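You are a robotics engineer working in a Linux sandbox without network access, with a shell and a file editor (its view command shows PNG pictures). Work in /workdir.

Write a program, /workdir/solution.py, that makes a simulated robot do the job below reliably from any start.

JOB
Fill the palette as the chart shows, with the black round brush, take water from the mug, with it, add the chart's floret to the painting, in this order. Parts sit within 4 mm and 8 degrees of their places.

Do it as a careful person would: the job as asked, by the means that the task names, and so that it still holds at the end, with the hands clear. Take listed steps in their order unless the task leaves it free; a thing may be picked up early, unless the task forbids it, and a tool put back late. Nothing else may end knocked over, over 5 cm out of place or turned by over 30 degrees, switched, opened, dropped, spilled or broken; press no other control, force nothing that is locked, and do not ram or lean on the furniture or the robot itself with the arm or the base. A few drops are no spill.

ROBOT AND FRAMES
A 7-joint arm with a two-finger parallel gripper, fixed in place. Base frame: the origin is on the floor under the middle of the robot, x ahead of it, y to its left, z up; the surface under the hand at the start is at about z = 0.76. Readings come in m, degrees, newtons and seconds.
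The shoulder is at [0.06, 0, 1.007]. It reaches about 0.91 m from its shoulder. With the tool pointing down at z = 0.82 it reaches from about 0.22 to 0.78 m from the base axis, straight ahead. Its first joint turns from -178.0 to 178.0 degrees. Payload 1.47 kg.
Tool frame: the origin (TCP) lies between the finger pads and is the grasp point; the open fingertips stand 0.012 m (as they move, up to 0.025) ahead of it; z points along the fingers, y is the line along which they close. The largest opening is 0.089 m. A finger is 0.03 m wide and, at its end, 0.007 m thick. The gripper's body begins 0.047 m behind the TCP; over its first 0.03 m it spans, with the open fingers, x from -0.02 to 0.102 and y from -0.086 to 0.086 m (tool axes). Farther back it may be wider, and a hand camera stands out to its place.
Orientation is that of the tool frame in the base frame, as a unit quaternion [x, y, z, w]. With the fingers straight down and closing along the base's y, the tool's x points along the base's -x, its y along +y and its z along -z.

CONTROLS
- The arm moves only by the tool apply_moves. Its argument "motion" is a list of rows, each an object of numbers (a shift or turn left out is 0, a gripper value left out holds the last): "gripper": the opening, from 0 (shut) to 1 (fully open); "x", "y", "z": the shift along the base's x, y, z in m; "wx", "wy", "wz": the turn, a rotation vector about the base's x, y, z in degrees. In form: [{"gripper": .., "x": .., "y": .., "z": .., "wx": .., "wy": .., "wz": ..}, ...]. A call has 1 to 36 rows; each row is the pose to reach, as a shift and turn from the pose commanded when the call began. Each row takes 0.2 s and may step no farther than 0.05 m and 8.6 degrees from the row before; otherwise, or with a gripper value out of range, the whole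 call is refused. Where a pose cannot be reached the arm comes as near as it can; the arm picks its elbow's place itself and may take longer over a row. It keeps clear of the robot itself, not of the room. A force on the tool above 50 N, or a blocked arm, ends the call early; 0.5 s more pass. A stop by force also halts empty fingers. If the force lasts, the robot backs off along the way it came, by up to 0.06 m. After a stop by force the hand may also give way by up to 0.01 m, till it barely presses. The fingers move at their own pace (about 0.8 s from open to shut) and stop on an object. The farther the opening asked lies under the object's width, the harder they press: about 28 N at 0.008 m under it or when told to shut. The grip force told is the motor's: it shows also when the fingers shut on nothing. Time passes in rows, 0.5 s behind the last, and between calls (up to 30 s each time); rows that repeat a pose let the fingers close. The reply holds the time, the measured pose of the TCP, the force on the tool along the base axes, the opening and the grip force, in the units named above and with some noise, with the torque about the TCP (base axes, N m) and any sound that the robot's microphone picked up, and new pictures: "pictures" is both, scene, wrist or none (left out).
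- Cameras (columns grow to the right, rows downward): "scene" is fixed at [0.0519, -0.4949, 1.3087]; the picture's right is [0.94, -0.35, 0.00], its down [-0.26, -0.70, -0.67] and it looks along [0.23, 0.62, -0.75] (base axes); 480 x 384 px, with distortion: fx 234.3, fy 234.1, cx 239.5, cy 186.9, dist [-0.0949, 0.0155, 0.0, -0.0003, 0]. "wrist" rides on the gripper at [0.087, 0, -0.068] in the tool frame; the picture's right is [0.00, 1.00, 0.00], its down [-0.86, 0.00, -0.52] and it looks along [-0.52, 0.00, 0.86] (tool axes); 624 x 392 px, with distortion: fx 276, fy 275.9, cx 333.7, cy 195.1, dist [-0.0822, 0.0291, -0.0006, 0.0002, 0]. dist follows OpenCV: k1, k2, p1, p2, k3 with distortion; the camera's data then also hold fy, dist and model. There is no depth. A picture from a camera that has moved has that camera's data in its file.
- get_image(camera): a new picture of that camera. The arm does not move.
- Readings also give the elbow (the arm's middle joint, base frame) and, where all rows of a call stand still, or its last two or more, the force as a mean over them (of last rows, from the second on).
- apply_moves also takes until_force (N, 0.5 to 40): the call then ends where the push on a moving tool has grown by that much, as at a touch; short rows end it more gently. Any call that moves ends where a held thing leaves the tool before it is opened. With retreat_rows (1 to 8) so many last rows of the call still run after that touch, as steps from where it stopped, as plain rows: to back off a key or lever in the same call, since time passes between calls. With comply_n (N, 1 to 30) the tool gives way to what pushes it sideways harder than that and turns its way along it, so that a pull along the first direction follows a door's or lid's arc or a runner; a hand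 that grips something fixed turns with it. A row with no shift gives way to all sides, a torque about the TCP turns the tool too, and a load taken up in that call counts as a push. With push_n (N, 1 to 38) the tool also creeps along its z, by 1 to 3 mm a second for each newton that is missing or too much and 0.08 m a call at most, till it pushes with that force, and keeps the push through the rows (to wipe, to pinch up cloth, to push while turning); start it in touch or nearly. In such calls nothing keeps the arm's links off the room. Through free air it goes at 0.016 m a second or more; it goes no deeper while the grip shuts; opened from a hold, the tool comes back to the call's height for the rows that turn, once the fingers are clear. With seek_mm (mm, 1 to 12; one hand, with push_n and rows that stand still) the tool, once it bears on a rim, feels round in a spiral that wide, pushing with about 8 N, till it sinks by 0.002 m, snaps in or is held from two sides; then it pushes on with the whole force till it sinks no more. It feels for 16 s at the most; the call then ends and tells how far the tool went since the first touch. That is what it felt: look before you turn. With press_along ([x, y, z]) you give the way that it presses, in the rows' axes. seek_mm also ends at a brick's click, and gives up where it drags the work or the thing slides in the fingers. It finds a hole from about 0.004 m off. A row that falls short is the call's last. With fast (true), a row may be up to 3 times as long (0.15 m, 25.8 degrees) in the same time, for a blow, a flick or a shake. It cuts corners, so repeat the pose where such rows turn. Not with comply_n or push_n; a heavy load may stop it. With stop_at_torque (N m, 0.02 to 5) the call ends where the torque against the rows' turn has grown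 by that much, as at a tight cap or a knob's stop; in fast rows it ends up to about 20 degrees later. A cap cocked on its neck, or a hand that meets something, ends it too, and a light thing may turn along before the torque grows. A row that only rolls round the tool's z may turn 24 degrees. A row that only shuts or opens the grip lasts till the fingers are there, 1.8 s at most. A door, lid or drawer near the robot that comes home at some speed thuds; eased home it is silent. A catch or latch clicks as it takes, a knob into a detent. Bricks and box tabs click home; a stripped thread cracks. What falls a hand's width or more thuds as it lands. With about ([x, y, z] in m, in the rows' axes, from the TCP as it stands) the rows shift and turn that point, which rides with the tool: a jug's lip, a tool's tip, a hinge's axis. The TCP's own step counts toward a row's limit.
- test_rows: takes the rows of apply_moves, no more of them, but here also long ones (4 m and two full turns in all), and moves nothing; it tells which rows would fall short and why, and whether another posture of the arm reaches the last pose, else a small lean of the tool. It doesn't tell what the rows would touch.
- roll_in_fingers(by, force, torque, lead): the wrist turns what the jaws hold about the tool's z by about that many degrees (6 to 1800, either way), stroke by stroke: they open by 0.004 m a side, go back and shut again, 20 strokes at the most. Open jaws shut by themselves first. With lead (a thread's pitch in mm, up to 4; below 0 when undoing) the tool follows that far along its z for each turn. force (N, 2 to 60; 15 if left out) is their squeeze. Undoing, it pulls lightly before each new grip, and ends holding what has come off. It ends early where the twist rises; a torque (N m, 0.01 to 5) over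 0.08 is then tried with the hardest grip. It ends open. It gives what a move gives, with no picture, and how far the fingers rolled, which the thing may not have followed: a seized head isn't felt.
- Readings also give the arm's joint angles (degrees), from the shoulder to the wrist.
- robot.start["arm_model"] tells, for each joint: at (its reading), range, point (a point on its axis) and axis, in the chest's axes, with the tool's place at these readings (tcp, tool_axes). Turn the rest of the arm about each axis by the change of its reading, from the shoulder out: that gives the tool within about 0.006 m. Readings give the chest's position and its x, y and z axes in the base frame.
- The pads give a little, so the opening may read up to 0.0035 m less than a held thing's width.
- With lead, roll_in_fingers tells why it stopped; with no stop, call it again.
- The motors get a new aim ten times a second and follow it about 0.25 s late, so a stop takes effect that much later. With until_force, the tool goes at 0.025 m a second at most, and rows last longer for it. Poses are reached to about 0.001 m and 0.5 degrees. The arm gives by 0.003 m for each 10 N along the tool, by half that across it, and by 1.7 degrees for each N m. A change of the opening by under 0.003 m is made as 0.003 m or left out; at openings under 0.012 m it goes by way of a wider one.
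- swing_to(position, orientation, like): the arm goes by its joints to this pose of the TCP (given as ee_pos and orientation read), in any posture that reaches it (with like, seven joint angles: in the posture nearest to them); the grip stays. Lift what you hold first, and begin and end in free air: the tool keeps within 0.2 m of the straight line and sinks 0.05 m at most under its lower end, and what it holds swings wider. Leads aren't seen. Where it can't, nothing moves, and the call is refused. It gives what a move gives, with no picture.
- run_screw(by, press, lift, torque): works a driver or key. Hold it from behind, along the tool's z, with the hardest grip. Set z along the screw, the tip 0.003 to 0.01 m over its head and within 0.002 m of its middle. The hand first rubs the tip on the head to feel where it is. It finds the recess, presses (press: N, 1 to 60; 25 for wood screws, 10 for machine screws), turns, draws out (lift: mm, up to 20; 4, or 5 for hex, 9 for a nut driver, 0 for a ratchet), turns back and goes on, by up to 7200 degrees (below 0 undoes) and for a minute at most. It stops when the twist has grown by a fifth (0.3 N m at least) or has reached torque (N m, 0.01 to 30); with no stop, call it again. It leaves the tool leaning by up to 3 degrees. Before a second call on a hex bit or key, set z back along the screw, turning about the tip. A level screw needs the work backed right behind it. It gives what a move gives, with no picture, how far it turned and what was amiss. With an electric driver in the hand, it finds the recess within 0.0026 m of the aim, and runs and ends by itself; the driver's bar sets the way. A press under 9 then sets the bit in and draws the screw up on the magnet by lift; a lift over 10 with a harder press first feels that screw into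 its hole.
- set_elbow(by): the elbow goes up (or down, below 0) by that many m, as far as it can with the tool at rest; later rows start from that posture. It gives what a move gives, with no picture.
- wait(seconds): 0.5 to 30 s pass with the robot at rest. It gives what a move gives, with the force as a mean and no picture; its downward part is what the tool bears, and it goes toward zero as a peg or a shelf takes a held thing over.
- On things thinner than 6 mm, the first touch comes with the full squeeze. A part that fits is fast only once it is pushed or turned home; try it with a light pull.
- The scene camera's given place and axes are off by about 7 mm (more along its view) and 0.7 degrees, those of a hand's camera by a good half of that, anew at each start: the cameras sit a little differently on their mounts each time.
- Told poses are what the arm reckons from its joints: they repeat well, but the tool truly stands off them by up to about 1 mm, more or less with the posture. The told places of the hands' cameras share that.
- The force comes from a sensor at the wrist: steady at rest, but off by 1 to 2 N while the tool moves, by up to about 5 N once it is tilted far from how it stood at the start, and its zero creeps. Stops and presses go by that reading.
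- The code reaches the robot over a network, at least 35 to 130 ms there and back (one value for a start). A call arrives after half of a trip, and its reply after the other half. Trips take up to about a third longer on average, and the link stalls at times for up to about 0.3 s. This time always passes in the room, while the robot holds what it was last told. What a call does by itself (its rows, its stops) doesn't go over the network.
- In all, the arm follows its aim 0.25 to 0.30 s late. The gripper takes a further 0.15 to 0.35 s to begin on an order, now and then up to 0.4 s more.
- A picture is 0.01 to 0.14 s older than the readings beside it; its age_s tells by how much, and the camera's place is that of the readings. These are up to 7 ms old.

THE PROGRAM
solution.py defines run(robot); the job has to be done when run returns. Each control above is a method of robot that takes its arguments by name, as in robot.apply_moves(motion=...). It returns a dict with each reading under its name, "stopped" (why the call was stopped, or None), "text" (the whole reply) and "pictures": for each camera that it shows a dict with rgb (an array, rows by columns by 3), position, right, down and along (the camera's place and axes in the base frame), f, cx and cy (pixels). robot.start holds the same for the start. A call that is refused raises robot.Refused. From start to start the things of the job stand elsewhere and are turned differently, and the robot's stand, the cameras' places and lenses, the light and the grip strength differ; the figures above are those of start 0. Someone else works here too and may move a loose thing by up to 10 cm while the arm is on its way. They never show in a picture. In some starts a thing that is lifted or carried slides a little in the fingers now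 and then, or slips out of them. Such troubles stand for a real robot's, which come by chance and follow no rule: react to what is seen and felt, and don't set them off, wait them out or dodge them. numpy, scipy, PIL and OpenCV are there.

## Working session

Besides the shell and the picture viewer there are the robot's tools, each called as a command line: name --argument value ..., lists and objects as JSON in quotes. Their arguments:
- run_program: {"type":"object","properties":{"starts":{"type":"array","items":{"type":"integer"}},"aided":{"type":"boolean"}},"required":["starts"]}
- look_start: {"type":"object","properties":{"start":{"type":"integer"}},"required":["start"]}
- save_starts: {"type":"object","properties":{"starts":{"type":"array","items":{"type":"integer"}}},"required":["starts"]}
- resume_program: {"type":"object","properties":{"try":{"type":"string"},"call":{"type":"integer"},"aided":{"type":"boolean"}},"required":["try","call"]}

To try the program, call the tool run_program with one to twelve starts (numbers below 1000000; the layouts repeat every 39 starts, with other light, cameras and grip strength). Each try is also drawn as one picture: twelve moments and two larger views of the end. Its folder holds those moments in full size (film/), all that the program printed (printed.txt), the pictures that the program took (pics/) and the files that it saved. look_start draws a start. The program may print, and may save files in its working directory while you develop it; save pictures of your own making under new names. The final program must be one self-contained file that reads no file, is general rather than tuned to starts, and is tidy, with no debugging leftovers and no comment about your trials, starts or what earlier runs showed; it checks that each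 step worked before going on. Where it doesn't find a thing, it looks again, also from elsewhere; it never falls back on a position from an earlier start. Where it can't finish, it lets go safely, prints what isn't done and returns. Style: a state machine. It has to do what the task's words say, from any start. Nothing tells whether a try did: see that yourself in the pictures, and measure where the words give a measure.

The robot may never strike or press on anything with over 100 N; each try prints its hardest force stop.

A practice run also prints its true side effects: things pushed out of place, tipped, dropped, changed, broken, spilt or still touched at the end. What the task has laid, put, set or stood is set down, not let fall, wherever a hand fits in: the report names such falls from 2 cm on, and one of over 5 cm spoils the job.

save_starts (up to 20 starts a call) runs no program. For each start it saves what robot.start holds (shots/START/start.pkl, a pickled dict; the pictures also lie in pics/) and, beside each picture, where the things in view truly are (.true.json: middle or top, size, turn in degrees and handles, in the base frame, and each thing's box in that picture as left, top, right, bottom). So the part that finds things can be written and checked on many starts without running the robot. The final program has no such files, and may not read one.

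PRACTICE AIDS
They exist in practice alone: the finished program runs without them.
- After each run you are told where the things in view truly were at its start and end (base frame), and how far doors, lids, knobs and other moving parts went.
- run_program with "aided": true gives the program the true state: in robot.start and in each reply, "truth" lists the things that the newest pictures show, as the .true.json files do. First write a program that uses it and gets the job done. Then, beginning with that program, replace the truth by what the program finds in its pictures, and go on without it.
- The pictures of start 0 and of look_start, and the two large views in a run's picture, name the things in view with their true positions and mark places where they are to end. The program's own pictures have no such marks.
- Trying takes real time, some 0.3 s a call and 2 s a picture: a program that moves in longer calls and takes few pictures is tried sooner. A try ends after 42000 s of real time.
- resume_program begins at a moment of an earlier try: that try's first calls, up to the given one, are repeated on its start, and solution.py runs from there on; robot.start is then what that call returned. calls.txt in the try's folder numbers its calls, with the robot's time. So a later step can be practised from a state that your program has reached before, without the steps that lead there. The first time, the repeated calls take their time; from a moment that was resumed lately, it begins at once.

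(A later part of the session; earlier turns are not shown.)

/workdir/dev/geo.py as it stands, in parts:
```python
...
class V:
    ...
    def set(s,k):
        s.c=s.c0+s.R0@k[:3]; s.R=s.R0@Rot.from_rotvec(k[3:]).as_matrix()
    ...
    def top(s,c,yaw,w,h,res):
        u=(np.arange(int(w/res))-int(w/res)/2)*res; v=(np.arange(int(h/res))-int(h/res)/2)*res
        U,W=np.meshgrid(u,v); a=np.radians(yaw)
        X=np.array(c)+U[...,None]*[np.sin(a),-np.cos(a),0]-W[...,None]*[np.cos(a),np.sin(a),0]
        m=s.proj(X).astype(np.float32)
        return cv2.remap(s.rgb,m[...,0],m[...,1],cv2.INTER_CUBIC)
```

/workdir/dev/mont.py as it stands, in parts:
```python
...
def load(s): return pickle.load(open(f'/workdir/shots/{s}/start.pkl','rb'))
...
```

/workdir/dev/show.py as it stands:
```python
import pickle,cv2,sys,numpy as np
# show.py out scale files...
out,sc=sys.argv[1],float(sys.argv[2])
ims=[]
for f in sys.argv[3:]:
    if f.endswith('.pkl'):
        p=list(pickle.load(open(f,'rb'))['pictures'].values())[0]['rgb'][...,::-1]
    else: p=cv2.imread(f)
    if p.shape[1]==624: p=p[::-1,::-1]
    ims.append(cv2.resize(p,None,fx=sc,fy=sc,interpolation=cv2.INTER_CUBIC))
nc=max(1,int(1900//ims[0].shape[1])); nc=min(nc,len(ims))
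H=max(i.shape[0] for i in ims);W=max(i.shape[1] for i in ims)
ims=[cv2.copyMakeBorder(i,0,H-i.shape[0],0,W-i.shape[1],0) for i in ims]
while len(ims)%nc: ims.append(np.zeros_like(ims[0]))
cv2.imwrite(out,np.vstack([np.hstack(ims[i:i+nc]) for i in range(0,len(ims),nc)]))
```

run_program --starts '[0,1,2,4,5,6,7,8,13,17,29,36]' --aided true

```text
start 0: the program ran to its end; ended at 40 s after 20 calls; force stops 0; side effects: none; picture: runs/006_start0/film.png
truly, at the start (base frame, m): lemon yellow paint pan middle [0.561, 0.207, 0.764], turned -106.0 degrees; yellow ochre paint pan middle [0.557, -0.158, 0.764], turned -93.0 degrees; orange paint pan middle [0.482, -0.162, 0.764], turned -91.0 degrees; scarlet paint pan middle [0.637, 0.253, 0.764], turned -103.0 degrees; rose paint pan middle [0.552, -0.107, 0.764], turned -97.0 degrees; violet paint pan middle [0.617, 0.214, 0.764], turned -86.0 degrees; ultramarine paint pan middle [0.63, -0.182, 0.764], turned -105.0 degrees; turquoise paint pan middle [0.479, 0.256, 0.764], turned -88.0 degrees; sap green paint pan middle [0.649, -0.135, 0.764], turned -77.0 degrees; burnt sienna paint pan middle [0.511, 0.205, 0.764], turned -92.0 degrees; blue grey paint pan middle [0.554, 0.25, 0.764], turned -108.0 degrees; lamp black paint pan middle [0.476, -0.118, 0.764], turned -90.0 degrees; black round brush middle [0.755, -0.006, 0.774], turned -57.0 degrees; marbled mug middle [0.786, -0.195, 0.812], turned -80.0 degrees; begun flower painting middle [0.8, 0.047, 0.769], its own corners [[0.728, 0.125, 0.769], [0.701, 0.009, 0.769], [0.871, -0.031, 0.769], [0.898, 0.085, 0.769]], 100% lying open; blotting cloth middle [0.588, -0.337, 0.763], its own corners [[0.496, -0.258, 0.763], [0.508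, -0.425, 0.763], [0.675, -0.414, 0.766], [0.663, -0.248, 0.763]], 100% lying open
truly, at the end (base frame, m): lemon yellow paint pan middle [0.561, 0.207, 0.764], turned -106.0 degrees; yellow ochre paint pan middle [0.557, -0.158, 0.764], turned -93.0 degrees; orange paint pan middle [0.482, -0.162, 0.764], turned -91.0 degrees; scarlet paint pan middle [0.637, 0.253, 0.764], turned -103.0 degrees; rose paint pan middle [0.552, -0.107, 0.764], turned -97.0 degrees; violet paint pan middle [0.617, 0.214, 0.764], turned -86.0 degrees; ultramarine paint pan middle [0.63, -0.182, 0.764], turned -105.0 degrees; turquoise paint pan middle [0.479, 0.256, 0.764], turned -88.0 degrees; sap green paint pan middle [0.649, -0.135, 0.764], turned -77.0 degrees; burnt sienna paint pan middle [0.511, 0.205, 0.764], turned -92.0 degrees; blue grey paint pan middle [0.554, 0.25, 0.764], turned -108.0 degrees; lamp black paint pan middle [0.476, -0.118, 0.764], turned -90.0 degrees; black round brush middle [0.755, -0.006, 0.774], turned -57.0 degrees; marbled mug middle [0.786, -0.195, 0.812], turned -80.0 degrees; begun flower painting middle [0.8, 0.047, 0.769], its own corners [[0.728, 0.125, 0.769], [0.701, 0.009, 0.769], [0.871, -0.031, 0.769], [0.898, 0.085, 0.769]], 100% lying open; palette lid middle [0.663, 0.036, 0.762], turned to 180.0 degrees (shut 0.0, open 180.0)
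truly, parts that move: palette lid turns from 0 (shut) to 180 (open) degrees: 180 at the start, 180 to 180 on the way, 180 at the end
[46.8, 27.0, -46.2, 113.6, 44.4, 20.6, -29.3]

start 1: the program ran to its end; ended at 36 s after 20 calls; force stops 0; side effects: none; picture: runs/006_start1/film.png
truly, at the start (base frame, m): lemon yellow paint pan middle [0.579, 0.175, 0.764], turned -90.0 degrees; yellow ochre paint pan middle [0.558, -0.224, 0.764], turned -112.0 degrees; orange paint pan middle [0.5, -0.247, 0.764], turned -119.0 degrees; scarlet paint pan middle [0.641, 0.211, 0.764], turned -95.0 degrees; rose paint pan middle [0.552, -0.165, 0.764], turned -89.0 degrees; violet paint pan middle [0.631, 0.171, 0.764], turned -89.0 degrees; ultramarine paint pan middle [0.619, -0.24, 0.764], turned -105.0 degrees; turquoise paint pan middle [0.478, 0.232, 0.764], turned -74.0 degrees; sap green paint pan middle [0.607, -0.16, 0.764], turned -92.0 degrees; burnt sienna paint pan middle [0.483, 0.181, 0.764], turned -95.0 degrees; blue grey paint pan middle [0.558, 0.218, 0.764], turned -99.0 degrees; lamp black paint pan middle [0.483, -0.163, 0.764], turned -84.0 degrees; black round brush middle [0.755, -0.056, 0.774], turned -57.0 degrees; marbled mug middle [0.765, -0.218, 0.812], turned -98.0 degrees; begun flower painting middle [0.799, -0.003, 0.769], its own corners [[0.728, 0.075, 0.769], [0.701, -0.041, 0.769], [0.871, -0.081, 0.769], [0.898, 0.035, 0.769]], 100% lying open; eraser middle [0.58, 0.27, 0.766], turned -20.0 degrees
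truly, at the end (base frame, m): lemon yellow paint pan middle [0.579, 0.175, 0.764], turned -90.0 degrees; yellow ochre paint pan middle [0.558, -0.224, 0.764], turned -112.0 degrees; orange paint pan middle [0.5, -0.247, 0.764], turned -119.0 degrees; scarlet paint pan middle [0.641, 0.211, 0.764], turned -95.0 degrees; rose paint pan middle [0.552, -0.165, 0.764], turned -89.0 degrees; violet paint pan middle [0.631, 0.171, 0.764], turned -89.0 degrees; ultramarine paint pan middle [0.619, -0.24, 0.764], turned -105.0 degrees; turquoise paint pan middle [0.478, 0.232, 0.764], turned -74.0 degrees; sap green paint pan middle [0.607, -0.16, 0.764], turned -92.0 degrees; burnt sienna paint pan middle [0.483, 0.181, 0.764], turned -95.0 degrees; blue grey paint pan middle [0.558, 0.218, 0.764], turned -99.0 degrees; lamp black paint pan middle [0.483, -0.163, 0.764], turned -84.0 degrees; black round brush middle [0.755, -0.056, 0.774], turned -57.0 degrees; marbled mug middle [0.765, -0.218, 0.812], turned -98.0 degrees; begun flower painting middle [0.799, -0.003, 0.769], its own corners [[0.728, 0.075, 0.769], [0.701, -0.041, 0.769], [0.871, -0.081, 0.769], [0.898, 0.035, 0.769]], 100% lying open; palette lid middle [0.663, -0.014, 0.762], turned to 180.0 degrees (shut 0.0, open 180.0)
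truly, parts that move: brush tuft turns from 0 (shut) to 75 (open) degrees: 0 at the start, 0 to 0 on the way, 0 at the end; palette lid turns from 0 (shut) to 180 (open) degrees: 180 at the start, 180 to 180 on the way, 180 at the end
[139.8, -23.9, -142.2, 114.6, -34.8, 17.8, 21.8]

start 2: the program ran to its end; ended at 42 s after 20 calls; force stops 0; side effects: none; picture: runs/006_start2/film.png
truly, at the start (base frame, m): lemon yellow paint pan middle [0.52, 0.323, 0.764], turned -82.0 degrees; yellow ochre paint pan middle [0.51, -0.083, 0.764], turned -98.0 degrees; orange paint pan middle [0.432, -0.079, 0.764], turned -103.0 degrees; scarlet paint pan middle [0.581, 0.358, 0.764], turned -80.0 degrees; rose paint pan middle [0.508, -0.005, 0.764], turned -70.0 degrees; violet paint pan middle [0.594, 0.309, 0.764], turned -110.0 degrees; ultramarine paint pan middle [0.571, -0.089, 0.764], turned -81.0 degrees; turquoise paint pan middle [0.461, 0.372, 0.764], turned -86.0 degrees; sap green paint pan middle [0.568, -0.005, 0.764], turned -99.0 degrees; burnt sienna paint pan middle [0.433, 0.316, 0.764], turned -59.0 degrees; blue grey paint pan middle [0.517, 0.369, 0.764], turned -86.0 degrees; lamp black paint pan middle [0.456, -0.034, 0.764], turned -95.0 degrees; black round brush middle [0.705, 0.094, 0.774], turned -57.0 degrees; marbled mug middle [0.723, -0.088, 0.812], turned -88.0 degrees; begun flower painting middle [0.75, 0.147, 0.769], its own corners [[0.678, 0.225, 0.769], [0.651, 0.109, 0.769], [0.821, 0.069, 0.769], [0.848, 0.185, 0.769]], 100% lying open; blotting cloth middle [0.538, -0.237, 0.763], its own corners [[0.446, -0.158, 0.763], [0.458, -0.325, 0.763], [0.625, -0.314, 0.766], [0.613, -0.148, 0.763]],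 100% lying open
truly, at the end (base frame, m): lemon yellow paint pan middle [0.52, 0.323, 0.764], turned -82.0 degrees; yellow ochre paint pan middle [0.51, -0.083, 0.764], turned -98.0 degrees; orange paint pan middle [0.432, -0.079, 0.764], turned -103.0 degrees; scarlet paint pan middle [0.581, 0.358, 0.764], turned -80.0 degrees; rose paint pan middle [0.508, -0.005, 0.764], turned -70.0 degrees; violet paint pan middle [0.594, 0.309, 0.764], turned -110.0 degrees; ultramarine paint pan middle [0.571, -0.089, 0.764], turned -81.0 degrees; turquoise paint pan middle [0.461, 0.372, 0.764], turned -86.0 degrees; sap green paint pan middle [0.568, -0.005, 0.764], turned -99.0 degrees; burnt sienna paint pan middle [0.433, 0.316, 0.764], turned -59.0 degrees; blue grey paint pan middle [0.517, 0.369, 0.764], turned -86.0 degrees; lamp black paint pan middle [0.456, -0.034, 0.764], turned -95.0 degrees; black round brush middle [0.705, 0.094, 0.774], turned -57.0 degrees; marbled mug middle [0.723, -0.088, 0.812], turned -88.0 degrees; begun flower painting middle [0.75, 0.147, 0.769], its own corners [[0.678, 0.225, 0.769], [0.651, 0.109, 0.769], [0.821, 0.069, 0.769], [0.848, 0.185, 0.769]], 100% lying open; palette lid middle [0.613, 0.136, 0.762], turned to 180.0 degrees (shut 0.0, open 180.0)
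truly, parts that move: brush tuft turns from 0 (shut) to 75 (open) degrees: 0 at the start, 0 to 0 on the way, 0 at the end; palette lid turns from 0 (shut) to 180 (open) degrees: 180 at the start, 180 to 180 on the way, 180 at the end
[51.0, 16.0, -38.5, 124.7, 7.7, 12.8, 9.1]

start 4: the program ran to its end; ended at 43 s after 20 calls; force stops 0; side effects: none; picture: runs/006_start4/film.png
truly, at the start (base frame, m): lemon yellow paint pan middle [0.566, 0.179, 0.764], turned -96.0 degrees; yellow ochre paint pan middle [0.559, -0.246, 0.764], turned -88.0 degrees; orange paint pan middle [0.482, -0.247, 0.764], turned -60.0 degrees; scarlet paint pan middle [0.628, 0.21, 0.764], turned -94.0 degrees; rose paint pan middle [0.557, -0.192, 0.764], turned -64.0 degrees; violet paint pan middle [0.633, 0.17, 0.764], turned -90.0 degrees; ultramarine paint pan middle [0.625, -0.209, 0.764], turned -83.0 degrees; turquoise paint pan middle [0.485, 0.207, 0.764], turned -74.0 degrees; sap green paint pan middle [0.631, -0.16, 0.764], turned -106.0 degrees; burnt sienna paint pan middle [0.5, 0.158, 0.764], turned -92.0 degrees; blue grey paint pan middle [0.563, 0.221, 0.764], turned -95.0 degrees; lamp black paint pan middle [0.484, -0.16, 0.764], turned -87.0 degrees; black round brush middle [0.755, -0.056, 0.774], turned -57.0 degrees; marbled mug middle [0.784, -0.229, 0.812], turned -85.0 degrees; begun flower painting middle [0.799, -0.003, 0.769], its own corners [[0.728, 0.075, 0.769], [0.701, -0.041, 0.769], [0.871, -0.081, 0.769], [0.898, 0.035, 0.769]], 100% lying open; folding palette middle [0.574, 0.003, 0.766], turned -101.0 degrees
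truly, at the end (base frame, m): lemon yellow paint pan middle [0.566, 0.179, 0.764], turned -96.0 degrees; yellow ochre paint pan middle [0.559, -0.246, 0.764], turned -88.0 degrees; orange paint pan middle [0.482, -0.247, 0.764], turned -60.0 degrees; scarlet paint pan middle [0.628, 0.21, 0.764], turned -94.0 degrees; rose paint pan middle [0.557, -0.192, 0.764], turned -64.0 degrees; violet paint pan middle [0.633, 0.17, 0.764], turned -90.0 degrees; ultramarine paint pan middle [0.625, -0.209, 0.764], turned -83.0 degrees; turquoise paint pan middle [0.485, 0.207, 0.764], turned -74.0 degrees; sap green paint pan middle [0.631, -0.16, 0.764], turned -106.0 degrees; burnt sienna paint pan middle [0.5, 0.158, 0.764], turned -92.0 degrees; blue grey paint pan middle [0.563, 0.221, 0.764], turned -95.0 degrees; lamp black paint pan middle [0.484, -0.16, 0.764], turned -87.0 degrees; black round brush middle [0.755, -0.056, 0.774], turned -57.0 degrees; marbled mug middle [0.784, -0.229, 0.812], turned -85.0 degrees; begun flower painting middle [0.799, -0.003, 0.769], its own corners [[0.728, 0.075, 0.769], [0.701, -0.041, 0.769], [0.871, -0.081, 0.769], [0.898, 0.035, 0.769]], 100% lying open; palette lid middle [0.663, -0.014, 0.762], turned to 180.0 degrees (shut 0.0, open 180.0)
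truly, parts that move: palette lid turns from 0 (shut) to 180 (open) degrees: 180 at the start, 180 to 180 on the way, 180 at the end
[138.3, -24.3, -140.7, 114.6, -35.5, 17.9, 21.9]

start 5: the program ran to its end; ended at 42 s after 20 calls; force stops 0; side effects: none; picture: runs/006_start5/film.png
truly, at the start (base frame, m): lemon yellow paint pan middle [0.505, 0.212, 0.764], turned -64.0 degrees; yellow ochre paint pan middle [0.523, -0.177, 0.764], turned -96.0 degrees; orange paint pan middle [0.438, -0.185, 0.764], turned -95.0 degrees; scarlet paint pan middle [0.563, 0.251, 0.764], turned -89.0 degrees; rose paint pan middle [0.513, -0.104, 0.764], turned -82.0 degrees; violet paint pan middle [0.571, 0.212, 0.764], turned -93.0 degrees; ultramarine paint pan middle [0.576, -0.164, 0.764], turned -92.0 degrees; turquoise paint pan middle [0.433, 0.285, 0.764], turned -88.0 degrees; sap green paint pan middle [0.566, -0.115, 0.764], turned -95.0 degrees; burnt sienna paint pan middle [0.455, 0.223, 0.764], turned -93.0 degrees; blue grey paint pan middle [0.491, 0.271, 0.764], turned -92.0 degrees; lamp black paint pan middle [0.426, -0.129, 0.764], turned -91.0 degrees; black round brush middle [0.705, -0.006, 0.774], turned -57.0 degrees; marbled mug middle [0.711, -0.168, 0.812], turned -93.0 degrees; begun flower painting middle [0.75, 0.047, 0.769], its own corners [[0.678, 0.125, 0.769], [0.651, 0.009, 0.769], [0.821, -0.031, 0.769], [0.848, 0.085, 0.769]], 100% lying open; blotting cloth middle [0.538, -0.337, 0.763], its own corners [[0.446, -0.258, 0.763], [0.458, -0.425, 0.763], [0.625, -0.414, 0.766], [0.613, -0.248, 0.763]], 100% lying open
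truly, at the end (base frame, m): lemon yellow paint pan middle [0.505, 0.212, 0.764], turned -64.0 degrees; yellow ochre paint pan middle [0.523, -0.177, 0.764], turned -96.0 degrees; orange paint pan middle [0.438, -0.185, 0.764], turned -95.0 degrees; scarlet paint pan middle [0.563, 0.251, 0.764], turned -89.0 degrees; rose paint pan middle [0.513, -0.104, 0.764], turned -82.0 degrees; violet paint pan middle [0.571, 0.212, 0.764], turned -93.0 degrees; ultramarine paint pan middle [0.576, -0.164, 0.764], turned -92.0 degrees; turquoise paint pan middle [0.433, 0.285, 0.764], turned -88.0 degrees; sap green paint pan middle [0.566, -0.115, 0.764], turned -95.0 degrees; burnt sienna paint pan middle [0.455, 0.223, 0.764], turned -93.0 degrees; blue grey paint pan middle [0.491, 0.271, 0.764], turned -92.0 degrees; lamp black paint pan middle [0.426, -0.129, 0.764], turned -91.0 degrees; black round brush middle [0.705, -0.006, 0.774], turned -57.0 degrees; marbled mug middle [0.711, -0.168, 0.812], turned -93.0 degrees; begun flower painting middle [0.75, 0.047, 0.769], its own corners [[0.678, 0.125, 0.769], [0.651, 0.009, 0.769], [0.821, -0.031, 0.769], [0.848, 0.085, 0.769]], 100% lying open; palette lid middle [0.613, 0.036, 0.762], turned to 180.0 degrees (shut 0.0, open 180.0)
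truly, parts that move: palette lid turns from 0 (shut) to 180 (open) degrees: 180 at the start, 180 to 180 on the way, 180 at the end
[56.4, 18.3, -52.8, 125.5, 40.4, 15.4, -27.6]

start 6: the program ran to its end; ended at 35 s after 20 calls; force stops 0; side effects: none; picture: runs/006_start6/film.png
truly, at the start (base frame, m): lemon yellow paint pan middle [0.526, 0.217, 0.764], turned -81.0 degrees; yellow ochre paint pan middle [0.514, -0.2, 0.764], turned -88.0 degrees; orange paint pan middle [0.46, -0.17, 0.764], turned -94.0 degrees; scarlet paint pan middle [0.596, 0.274, 0.764], turned -99.0 degrees; rose paint pan middle [0.511, -0.137, 0.764], turned -81.0 degrees; violet paint pan middle [0.578, 0.223, 0.764], turned -101.0 degrees; ultramarine paint pan middle [0.569, -0.188, 0.764], turned -79.0 degrees; turquoise paint pan middle [0.426, 0.28, 0.764], turned -77.0 degrees; sap green paint pan middle [0.571, -0.126, 0.764], turned -86.0 degrees; burnt sienna paint pan middle [0.474, 0.225, 0.764], turned -111.0 degrees; blue grey paint pan middle [0.493, 0.268, 0.764], turned -92.0 degrees; lamp black paint pan middle [0.446, -0.115, 0.764], turned -78.0 degrees; black round brush middle [0.705, -0.006, 0.774], turned -57.0 degrees; marbled mug middle [0.717, -0.208, 0.812], turned -102.0 degrees; begun flower painting middle [0.75, 0.047, 0.769], its own corners [[0.678, 0.125, 0.769], [0.651, 0.009, 0.769], [0.821, -0.031, 0.769], [0.848, 0.085, 0.769]], 100% lying open; graphite pencil middle [0.54, 0.395, 0.764], turned 4.0 degrees
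truly, at the end (base frame, m): lemon yellow paint pan middle [0.526, 0.217, 0.764], turned -81.0 degrees; yellow ochre paint pan middle [0.514, -0.2, 0.764], turned -88.0 degrees; orange paint pan middle [0.46, -0.17, 0.764], turned -94.0 degrees; scarlet paint pan middle [0.596, 0.274, 0.764], turned -99.0 degrees; rose paint pan middle [0.511, -0.137, 0.764], turned -81.0 degrees; violet paint pan middle [0.578, 0.223, 0.764], turned -101.0 degrees; ultramarine paint pan middle [0.569, -0.188, 0.764], turned -79.0 degrees; turquoise paint pan middle [0.426, 0.28, 0.764], turned -77.0 degrees; sap green paint pan middle [0.571, -0.126, 0.764], turned -86.0 degrees; burnt sienna paint pan middle [0.474, 0.225, 0.764], turned -111.0 degrees; blue grey paint pan middle [0.493, 0.268, 0.764], turned -92.0 degrees; lamp black paint pan middle [0.446, -0.115, 0.764], turned -78.0 degrees; black round brush middle [0.705, -0.006, 0.774], turned -57.0 degrees; marbled mug middle [0.717, -0.208, 0.812], turned -102.0 degrees; begun flower painting middle [0.75, 0.047, 0.769], its own corners [[0.678, 0.125, 0.769], [0.651, 0.009, 0.769], [0.821, -0.031, 0.769], [0.848, 0.085, 0.769]], 100% lying open; palette lid middle [0.613, 0.036, 0.762], turned to 180.0 degrees (shut 0.0, open 180.0)
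truly, parts that move: pad cover turns from 0 (shut) to 184 (open) degrees: -0 at the start, -0 to -0 on the way, -0 at the end; brush tuft turns from 0 (shut) to 75 (open) degrees: 0 at the start, 0 to 0 on the way, 0 at the end; palette lid turns from 0 (shut) to 180 (open) degrees: 180 at the start, 180 to 180 on the way, 180 at the end
[56.3, 18.3, -52.6, 125.7, 40.7, 15.1, -27.8]

start 7: the program ran to its end; ended at 35 s after 20 calls; force stops 0; side effects: none; picture: runs/006_start7/film.png
truly, at the start (base frame, m): lemon yellow paint pan middle [0.527, 0.231, 0.764], turned -91.0 degrees; yellow ochre paint pan middle [0.529, -0.173, 0.764], turned -99.0 degrees; orange paint pan middle [0.438, -0.171, 0.764], turned -104.0 degrees; scarlet paint pan middle [0.584, 0.262, 0.764], turned -94.0 degrees; rose paint pan middle [0.503, -0.102, 0.764], turned -71.0 degrees; violet paint pan middle [0.603, 0.211, 0.764], turned -94.0 degrees; ultramarine paint pan middle [0.595, -0.196, 0.764], turned -98.0 degrees; turquoise paint pan middle [0.449, 0.272, 0.764], turned -100.0 degrees; sap green paint pan middle [0.551, -0.108, 0.764], turned -93.0 degrees; burnt sienna paint pan middle [0.424, 0.193, 0.764], turned -98.0 degrees; blue grey paint pan middle [0.517, 0.272, 0.764], turned -85.0 degrees; lamp black paint pan middle [0.426, -0.104, 0.764], turned -98.0 degrees; black round brush middle [0.705, -0.006, 0.774], turned -57.0 degrees; marbled mug middle [0.749, -0.166, 0.812], turned -88.0 degrees; begun flower painting middle [0.75, 0.047, 0.769], its own corners [[0.678, 0.125, 0.769], [0.651, 0.009, 0.769], [0.821, -0.031, 0.769], [0.848, 0.085, 0.769]], 100% lying open; eraser middle [0.53, 0.32, 0.766], turned -20.0 degrees
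truly, at the end (base frame, m): lemon yellow paint pan middle [0.527, 0.231, 0.764], turned -91.0 degrees; yellow ochre paint pan middle [0.529, -0.173, 0.764], turned -99.0 degrees; orange paint pan middle [0.438, -0.171, 0.764], turned -104.0 degrees; scarlet paint pan middle [0.584, 0.262, 0.764], turned -94.0 degrees; rose paint pan middle [0.503, -0.102, 0.764], turned -71.0 degrees; violet paint pan middle [0.603, 0.211, 0.764], turned -94.0 degrees; ultramarine paint pan middle [0.595, -0.196, 0.764], turned -98.0 degrees; turquoise paint pan middle [0.449, 0.272, 0.764], turned -100.0 degrees; sap green paint pan middle [0.551, -0.108, 0.764], turned -93.0 degrees; burnt sienna paint pan middle [0.424, 0.193, 0.764], turned -98.0 degrees; blue grey paint pan middle [0.517, 0.272, 0.764], turned -85.0 degrees; lamp black paint pan middle [0.426, -0.104, 0.764], turned -98.0 degrees; black round brush middle [0.705, -0.006, 0.774], turned -57.0 degrees; marbled mug middle [0.749, -0.166, 0.812], turned -88.0 degrees; begun flower painting middle [0.75, 0.047, 0.769], its own corners [[0.678, 0.125, 0.769], [0.651, 0.009, 0.769], [0.821, -0.031, 0.769], [0.848, 0.085, 0.769]], 100% lying open; palette lid middle [0.613, 0.036, 0.762], turned to 180.0 degrees (shut 0.0, open 180.0)
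truly, parts that move: brush tuft turns from 0 (shut) to 75 (open) degrees: 0 at the start, 0 to 0 on the way, 0 at the end; palette lid turns from 0 (shut) to 180 (open) degrees: 180 at the start, 180 to 180 on the way, 180 at the end
[55.7, 18.3, -52.1, 125.6, 40.3, 15.1, -27.4]

start 8: the program ran to its end; ended at 39 s after 20 calls; force stops 0; side effects: none; picture: runs/006_start8/film.png
truly, at the start (base frame, m): lemon yellow paint pan middle [0.505, 0.131, 0.764], turned -91.0 degrees; yellow ochre paint pan middle [0.499, -0.279, 0.764], turned -93.0 degrees; orange paint pan middle [0.451, -0.278, 0.764], turned -90.0 degrees; scarlet paint pan middle [0.571, 0.171, 0.764], turned -101.0 degrees; rose paint pan middle [0.519, -0.216, 0.764], turned -74.0 degrees; violet paint pan middle [0.568, 0.122, 0.764], turned -116.0 degrees; ultramarine paint pan middle [0.602, -0.271, 0.764], turned -88.0 degrees; turquoise paint pan middle [0.449, 0.168, 0.764], turned -122.0 degrees; sap green paint pan middle [0.603, -0.217, 0.764], turned -102.0 degrees; burnt sienna paint pan middle [0.425, 0.117, 0.764], turned -85.0 degrees; blue grey paint pan middle [0.508, 0.17, 0.764], turned -78.0 degrees; lamp black paint pan middle [0.44, -0.229, 0.764], turned -118.0 degrees; black round brush middle [0.705, -0.106, 0.774], turned -57.0 degrees; marbled mug middle [0.768, -0.259, 0.812], turned -92.0 degrees; begun flower painting middle [0.749, -0.053, 0.769], its own corners [[0.678, 0.025, 0.769], [0.651, -0.091, 0.769], [0.821, -0.131, 0.769], [0.848, -0.015, 0.769]], 100% lying open; blotting cloth middle [0.538, -0.437, 0.763], its own corners [[0.446, -0.358, 0.763], [0.458, -0.525, 0.763], [0.625, -0.514, 0.766], [0.613, -0.348, 0.763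]], 100% lying open
truly, at the end (base frame, m): lemon yellow paint pan middle [0.505, 0.131, 0.764], turned -91.0 degrees; yellow ochre paint pan middle [0.499, -0.279, 0.764], turned -93.0 degrees; orange paint pan middle [0.451, -0.278, 0.764], turned -90.0 degrees; scarlet paint pan middle [0.571, 0.171, 0.764], turned -101.0 degrees; rose paint pan middle [0.519, -0.216, 0.764], turned -74.0 degrees; violet paint pan middle [0.568, 0.122, 0.764], turned -116.0 degrees; ultramarine paint pan middle [0.602, -0.271, 0.764], turned -88.0 degrees; turquoise paint pan middle [0.449, 0.168, 0.764], turned -122.0 degrees; sap green paint pan middle [0.603, -0.217, 0.764], turned -102.0 degrees; burnt sienna paint pan middle [0.425, 0.117, 0.764], turned -85.0 degrees; blue grey paint pan middle [0.508, 0.17, 0.764], turned -78.0 degrees; lamp black paint pan middle [0.44, -0.229, 0.764], turned -118.0 degrees; black round brush middle [0.705, -0.106, 0.774], turned -57.0 degrees; marbled mug middle [0.768, -0.259, 0.812], turned -92.0 degrees; begun flower painting middle [0.749, -0.053, 0.769], its own corners [[0.678, 0.025, 0.769], [0.651, -0.091, 0.769], [0.821, -0.131, 0.769], [0.848, -0.015, 0.769]], 100% lying open; palette lid middle [0.613, -0.064, 0.762], turned to 180.0 degrees (shut 0.0, open 180.0)
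truly, parts that move: brush tuft turns from 0 (shut) to 75 (open) degrees: 0 at the start, 0 to 0 on the way, 0 at the end; palette lid turns from 0 (shut) to 180 (open) degrees: 180 at the start, 180 to 180 on the way, 180 at the end
[119.7, -18.7, -129.3, 125.3, -29.2, 13.7, 11.6]

start 13: the program ran to its end; ended at 40 s after 20 calls; force stops 0; side effects: none; picture: runs/006_start13/film.png
truly, at the start (base frame, m): lemon yellow paint pan middle [0.523, 0.213, 0.764], turned -120.0 degrees; yellow ochre paint pan middle [0.524, -0.195, 0.764], turned -94.0 degrees; orange paint pan middle [0.45, -0.185, 0.764], turned -77.0 degrees; scarlet paint pan middle [0.58, 0.268, 0.764], turned -90.0 degrees; rose paint pan middle [0.508, -0.111, 0.764], turned -73.0 degrees; violet paint pan middle [0.599, 0.208, 0.764], turned -110.0 degrees; ultramarine paint pan middle [0.572, -0.186, 0.764], turned -90.0 degrees; turquoise paint pan middle [0.429, 0.276, 0.764], turned -69.0 degrees; sap green paint pan middle [0.581, -0.13, 0.764], turned -87.0 degrees; burnt sienna paint pan middle [0.468, 0.213, 0.764], turned -108.0 degrees; blue grey paint pan middle [0.496, 0.27, 0.764], turned -107.0 degrees; lamp black paint pan middle [0.434, -0.126, 0.764], turned -76.0 degrees; black round brush middle [0.705, -0.006, 0.774], turned -57.0 degrees; marbled mug middle [0.759, -0.162, 0.812], turned -90.0 degrees; begun flower painting middle [0.75, 0.047, 0.769], its own corners [[0.678, 0.125, 0.769], [0.651, 0.009, 0.769], [0.821, -0.031, 0.769], [0.848, 0.085, 0.769]], 100% lying open; blotting cloth middle [0.538, -0.337, 0.763], its own corners [[0.446, -0.258, 0.763], [0.458, -0.425, 0.763], [0.625, -0.414, 0.766], [0.613, -0.248, 0.763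]], 100% lying open
truly, at the end (base frame, m): lemon yellow paint pan middle [0.523, 0.213, 0.764], turned -120.0 degrees; yellow ochre paint pan middle [0.524, -0.195, 0.764], turned -94.0 degrees; orange paint pan middle [0.45, -0.185, 0.764], turned -77.0 degrees; scarlet paint pan middle [0.58, 0.268, 0.764], turned -90.0 degrees; rose paint pan middle [0.508, -0.111, 0.764], turned -73.0 degrees; violet paint pan middle [0.599, 0.208, 0.764], turned -110.0 degrees; ultramarine paint pan middle [0.572, -0.186, 0.764], turned -90.0 degrees; turquoise paint pan middle [0.429, 0.276, 0.764], turned -69.0 degrees; sap green paint pan middle [0.581, -0.13, 0.764], turned -87.0 degrees; burnt sienna paint pan middle [0.468, 0.213, 0.764], turned -108.0 degrees; blue grey paint pan middle [0.496, 0.27, 0.764], turned -107.0 degrees; lamp black paint pan middle [0.434, -0.126, 0.764], turned -76.0 degrees; black round brush middle [0.705, -0.006, 0.774], turned -57.0 degrees; marbled mug middle [0.759, -0.162, 0.812], turned -90.0 degrees; begun flower painting middle [0.75, 0.047, 0.769], its own corners [[0.678, 0.125, 0.769], [0.651, 0.009, 0.769], [0.821, -0.031, 0.769], [0.848, 0.085, 0.769]], 100% lying open; palette lid middle [0.613, 0.036, 0.762], turned to 180.0 degrees (shut 0.0, open 180.0)
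truly, parts that move: brush tuft turns from 0 (shut) to 75 (open) degrees: 0 at the start, 0 to 0 on the way, 0 at the end; palette lid turns from 0 (shut) to 180 (open) degrees: 180 at the start, 180 to 180 on the way, 180 at the end
[56.8, 18.6, -53.1, 125.6, 41.0, 15.4, -27.9]

start 17: the program ran to its end; ended at 35 s after 20 calls; force stops 0; side effects: none; picture: runs/006_start17/film.png
truly, at the start (base frame, m): lemon yellow paint pan middle [0.512, 0.326, 0.764], turned -82.0 degrees; yellow ochre paint pan middle [0.511, -0.069, 0.764], turned -83.0 degrees; orange paint pan middle [0.461, -0.058, 0.764], turned -89.0 degrees; scarlet paint pan middle [0.599, 0.379, 0.764], turned -91.0 degrees; rose paint pan middle [0.507, -0.009, 0.764], turned -75.0 degrees; violet paint pan middle [0.595, 0.336, 0.764], turned -112.0 degrees; ultramarine paint pan middle [0.596, -0.058, 0.764], turned -86.0 degrees; turquoise paint pan middle [0.442, 0.365, 0.764], turned -92.0 degrees; sap green paint pan middle [0.579, -0.015, 0.764], turned -92.0 degrees; burnt sienna paint pan middle [0.434, 0.314, 0.764], turned -100.0 degrees; blue grey paint pan middle [0.512, 0.37, 0.764], turned -88.0 degrees; lamp black paint pan middle [0.439, -0.003, 0.764], turned -90.0 degrees; black round brush middle [0.705, 0.094, 0.774], turned -57.0 degrees; marbled mug middle [0.728, -0.12, 0.812], turned -69.0 degrees; begun flower painting middle [0.749, 0.147, 0.769], its own corners [[0.678, 0.225, 0.769], [0.651, 0.11, 0.769], [0.821, 0.069, 0.769], [0.848, 0.185, 0.769]], 100% lying open; folding palette middle [0.524, 0.153, 0.766], turned -101.0 degrees
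truly, at the end (base frame, m): lemon yellow paint pan middle [0.512, 0.326, 0.764], turned -82.0 degrees; yellow ochre paint pan middle [0.511, -0.069, 0.764], turned -83.0 degrees; orange paint pan middle [0.461, -0.058, 0.764], turned -89.0 degrees; scarlet paint pan middle [0.599, 0.379, 0.764], turned -91.0 degrees; rose paint pan middle [0.507, -0.009, 0.764], turned -75.0 degrees; violet paint pan middle [0.595, 0.336, 0.764], turned -112.0 degrees; ultramarine paint pan middle [0.596, -0.058, 0.764], turned -86.0 degrees; turquoise paint pan middle [0.442, 0.365, 0.764], turned -92.0 degrees; sap green paint pan middle [0.579, -0.015, 0.764], turned -92.0 degrees; burnt sienna paint pan middle [0.434, 0.314, 0.764], turned -100.0 degrees; blue grey paint pan middle [0.512, 0.37, 0.764], turned -88.0 degrees; lamp black paint pan middle [0.439, -0.003, 0.764], turned -90.0 degrees; black round brush middle [0.705, 0.094, 0.774], turned -57.0 degrees; marbled mug middle [0.728, -0.12, 0.812], turned -69.0 degrees; begun flower painting middle [0.749, 0.147, 0.769], its own corners [[0.678, 0.225, 0.769], [0.651, 0.11, 0.769], [0.821, 0.069, 0.769], [0.848, 0.185, 0.769]], 100% lying open; palette lid middle [0.613, 0.136, 0.762], turned to 180.0 degrees (shut 0.0, open 180.0)
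truly, parts that move: brush tuft turns from 0 (shut) to 75 (open) degrees: 0 at the start, 0 to 0 on the way, 0 at the end; palette lid turns from 0 (shut) to 180 (open) degrees: 180 at the start, 180 to 180 on the way, 180 at the end
[51.1, 16.1, -38.5, 124.8, 7.4, 12.6, 9.6]

start 29: the program ran to its end; ended at 33 s after 20 calls; force stops 0; side effects: none; picture: runs/006_start29/film.png
truly, at the start (base frame, m): lemon yellow paint pan middle [0.517, 0.163, 0.764], turned -84.0 degrees; yellow ochre paint pan middle [0.504, -0.232, 0.764], turned -91.0 degrees; orange paint pan middle [0.44, -0.24, 0.764], turned -109.0 degrees; scarlet paint pan middle [0.572, 0.223, 0.764], turned -90.0 degrees; rose paint pan middle [0.51, -0.184, 0.764], turned -97.0 degrees; violet paint pan middle [0.573, 0.182, 0.764], turned -78.0 degrees; ultramarine paint pan middle [0.553, -0.234, 0.764], turned -101.0 degrees; turquoise paint pan middle [0.454, 0.204, 0.764], turned -100.0 degrees; sap green paint pan middle [0.574, -0.174, 0.764], turned -105.0 degrees; burnt sienna paint pan middle [0.44, 0.155, 0.764], turned -98.0 degrees; blue grey paint pan middle [0.508, 0.211, 0.764], turned -75.0 degrees; lamp black paint pan middle [0.443, -0.163, 0.764], turned -63.0 degrees; black round brush middle [0.705, -0.056, 0.774], turned -57.0 degrees; marbled mug middle [0.709, -0.274, 0.812], turned -86.0 degrees; begun flower painting middle [0.749, -0.003, 0.769], its own corners [[0.678, 0.075, 0.769], [0.651, -0.041, 0.769], [0.821, -0.081, 0.769], [0.848, 0.035, 0.769]], 100% lying open; eraser middle [0.53, 0.27, 0.766], turned -20.0 degrees
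truly, at the end (base frame, m): lemon yellow paint pan middle [0.517, 0.163, 0.764], turned -84.0 degrees; yellow ochre paint pan middle [0.504, -0.232, 0.764], turned -91.0 degrees; orange paint pan middle [0.44, -0.24, 0.764], turned -109.0 degrees; scarlet paint pan middle [0.572, 0.223, 0.764], turned -90.0 degrees; rose paint pan middle [0.51, -0.184, 0.764], turned -97.0 degrees; violet paint pan middle [0.573, 0.182, 0.764], turned -78.0 degrees; ultramarine paint pan middle [0.553, -0.234, 0.764], turned -101.0 degrees; sap green paint pan middle [0.574, -0.174, 0.764], turned -105.0 degrees; blue grey paint pan middle [0.508, 0.211, 0.764], turned -75.0 degrees; lamp black paint pan middle [0.443, -0.163, 0.764], turned -63.0 degrees; black round brush middle [0.705, -0.056, 0.774], turned -57.0 degrees; marbled mug middle [0.709, -0.274, 0.812], turned -86.0 degrees; begun flower painting middle [0.749, -0.003, 0.769], its own corners [[0.678, 0.075, 0.769], [0.651, -0.041, 0.769], [0.821, -0.081, 0.769], [0.848, 0.035, 0.769]], 100% lying open; palette lid middle [0.613, -0.014, 0.762], turned to 180.0 degrees (shut 0.0, open 180.0); pad cover middle [0.754, -0.006, 0.768], turned to -0.0 degrees (shut 0.0, open 184.0); green watercolour pad middle [0.754, -0.006, 0.764], turned -100.0 degrees
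truly, parts that move: palette lid turns from 0 (shut) to 180 (open) degrees: 180 at the start, 180 to 180 on the way, 180 at the end; pad cover turns from 0 (shut) to 184 (open) degrees: -0 at the start, -0 to -0 on the way, -0 at the end; brush tuft turns from 0 (shut) to 75 (open) degrees: 0 at the start, 0 to 0 on the way, 0 at the end; clip jaw turns from -4 (shut) to 24 (open) degrees: -1.8 at the start, -1.8 to -1.8 on the way, -1.8 at the end; brush tuft turns from 0 (shut) to 75 (open) degrees: 0 at the start, 0 to 0 on the way, 0 at the end; brush tuft turns from 0 (shut) to 75 (open) degrees: 0 at the start, 0 to 0 on the way, 0 at the end
[130.9, -15.4, -135.5, 126.6, -29.0, 13.0, 18.1]

start 36: the program ran to its end; ended at 41 s after 20 calls; force stops 0; side effects: none; picture: runs/006_start36/film.png
truly, at the start (base frame, m): lemon yellow paint pan middle [0.565, 0.319, 0.764], turned -94.0 degrees; yellow ochre paint pan middle [0.555, -0.058, 0.764], turned -87.0 degrees; orange paint pan middle [0.503, -0.089, 0.764], turned -81.0 degrees; scarlet paint pan middle [0.643, 0.359, 0.764], turned -78.0 degrees; rose paint pan middle [0.576, -0.008, 0.764], turned -92.0 degrees; violet paint pan middle [0.638, 0.315, 0.764], turned -62.0 degrees; ultramarine paint pan middle [0.603, -0.098, 0.764], turned -83.0 degrees; turquoise paint pan middle [0.509, 0.369, 0.764], turned -85.0 degrees; sap green paint pan middle [0.649, -0.019, 0.764], turned -111.0 degrees; burnt sienna paint pan middle [0.504, 0.327, 0.764], turned -99.0 degrees; blue grey paint pan middle [0.59, 0.357, 0.764], turned -86.0 degrees; lamp black paint pan middle [0.49, -0.004, 0.764], turned -103.0 degrees; black round brush middle [0.755, 0.094, 0.774],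 turned -57.0 degrees; marbled mug middle [0.786, -0.091, 0.812], turned -81.0 degrees; begun flower painting middle [0.8, 0.147, 0.769], its own corners [[0.728, 0.225, 0.769], [0.701, 0.109, 0.769], [0.871, 0.069, 0.769], [0.898, 0.185, 0.769]], 100% lying open; blotting cloth middle [0.588, -0.237, 0.763], its own corners [[0.496, -0.158, 0.763], [0.508, -0.325, 0.763], [0.675, -0.314, 0.766], [0.663, -0.148, 0.763]], 100% lying open
truly, at the end (base frame, m): lemon yellow paint pan middle [0.565, 0.319, 0.764], turned -94.0 degrees; yellow ochre paint pan middle [0.555, -0.058, 0.764], turned -87.0 degrees; orange paint pan middle [0.503, -0.089, 0.764], turned -81.0 degrees; scarlet paint pan middle [0.643, 0.359, 0.764], turned -78.0 degrees; rose paint pan middle [0.576, -0.008, 0.764], turned -92.0 degrees; violet paint pan middle [0.638, 0.315, 0.764], turned -62.0 degrees; ultramarine paint pan middle [0.603, -0.098, 0.764], turned -83.0 degrees; turquoise paint pan middle [0.509, 0.369, 0.764], turned -85.0 degrees; sap green paint pan middle [0.649, -0.019, 0.764], turned -111.0 degrees; burnt sienna paint pan middle [0.504, 0.327, 0.764], turned -99.0 degrees; blue grey paint pan middle [0.59, 0.357, 0.764], turned -86.0 degrees; lamp black paint pan middle [0.49, -0.004, 0.764], turned -103.0 degrees; black round brush middle [0.755, 0.094, 0.774], turned -57.0 degrees; marbled mug middle [0.786, -0.091, 0.812], turned -81.0 degrees; begun flower painting middle [0.8, 0.147, 0.769], its own corners [[0.728, 0.225, 0.769], [0.701, 0.109, 0.769], [0.871, 0.069, 0.769], [0.898, 0.185, 0.769]], 100% lying open; palette lid middle [0.663, 0.136, 0.762], turned to 180.0 degrees (shut 0.0, open 180.0)
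truly, parts that move: brush tuft turns from 0 (shut) to 75 (open) degrees: 0 at the start, 0 to 0 on the way, 0 at the end; palette lid turns from 0 (shut) to 180 (open) degrees: 180 at the start, 180 to 180 on the way, 180 at the end
[41.8, 23.9, -31.2, 113.1, 14.0, 16.5, 3.5]
```

```bash
cd /workdir
R=runs/006_start; python3 dev/show.py v/a.png 1 ${R}5/{chartfar,chart,survey,left,far,mug} ${R}8/{chart,survey,mug} ${R}36/{chart,survey,brush}  2>/dev/null || python3 dev/show.py v/a.png 1 ${R}5/{chartfar,chart,survey,left,far,mug}.pkl ${R}8/{chart,survey,mug}.pkl ${R}36/{chart,survey,brush}.pkl
```

```text
(no output)
```

View /workdir/v/a.png

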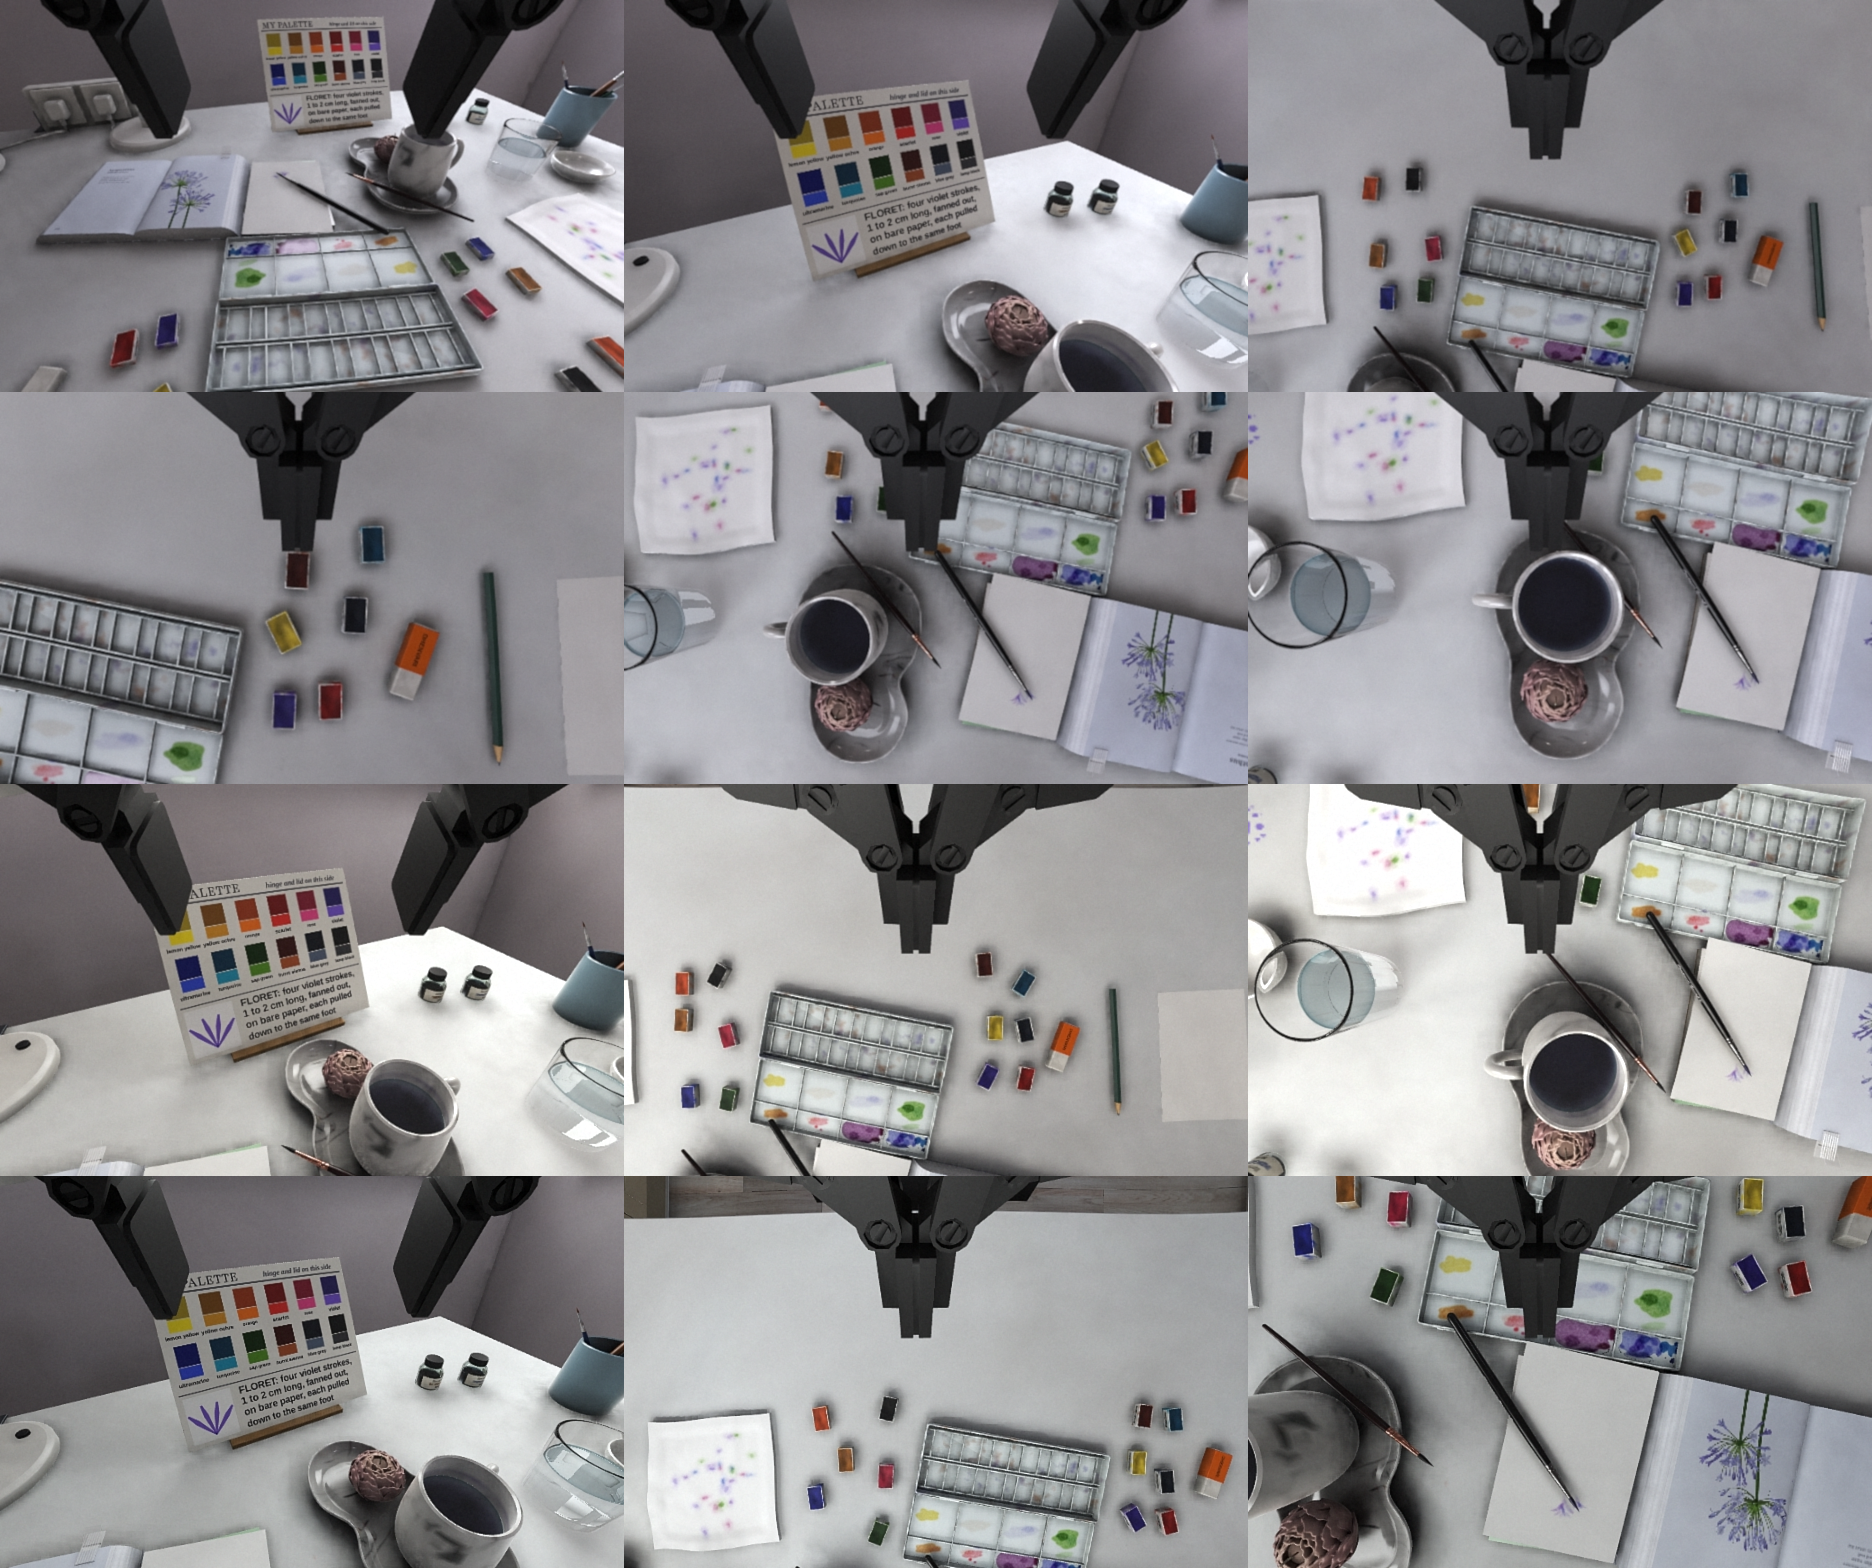

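```bash
cd /workdir && cat > dev/t1.py <<'E'
from geo import *
P=np.load('dev/P3.npy')
ims=[]
for f in ['runs/004_start3/paint.pkl','runs/004_start3/chart.pkl','runs/004_start3/mug.pkl','runs/005_start3/cal15.pkl']:
    v=V(f); v.set(P[:6]); im=v.top([0.705,-0.056,0.774],33+90,0.22,0.03,0.000125)
    for k in range(0,im.shape[1],80): im[115:125,k]=(255,0,0)
    ims.append(im)
for s in (36,8):
    v=V(f'runs/006_start{s}/brush.pkl'); b=[t for t in v.o['truth'] if t['name']=='black round brush'][0]
    ims.append(v.top(b['centre'],33+90,0.22,0.03,0.000125))
cv2.imwrite('v/a.png',np.vstack(ims)[...,::-1])
seen={}
for f in glob.glob('runs/00[56]*/*.pkl'):
    for t in V(f).o['truth']:
        if not t['name'].endswith('pan') and t['name'] not in seen: seen[t['name']]=1; t.pop('box'); print(f.split('/')[1][4:],str(t)[:200])
E
python3 dev/t1.py
```

```text
Traceback (most recent call last):
  File "/workdir/dev/t1.py", line 5, in <module>
    v=V(f); v.set(P[:6]); im=v.top([0.705,-0.056,0.774],33+90,0.22,0.03,0.000125)
  File "/workdir/dev/geo.py", line 10, in __init__
    s.Rt=Rot.from_quat(o['orientation']).as_matrix(); s.pt=np.array(o['ee_pos'])
                       ~^^^^^^^^^^^^^^^
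KeyError: 'orientation'
```

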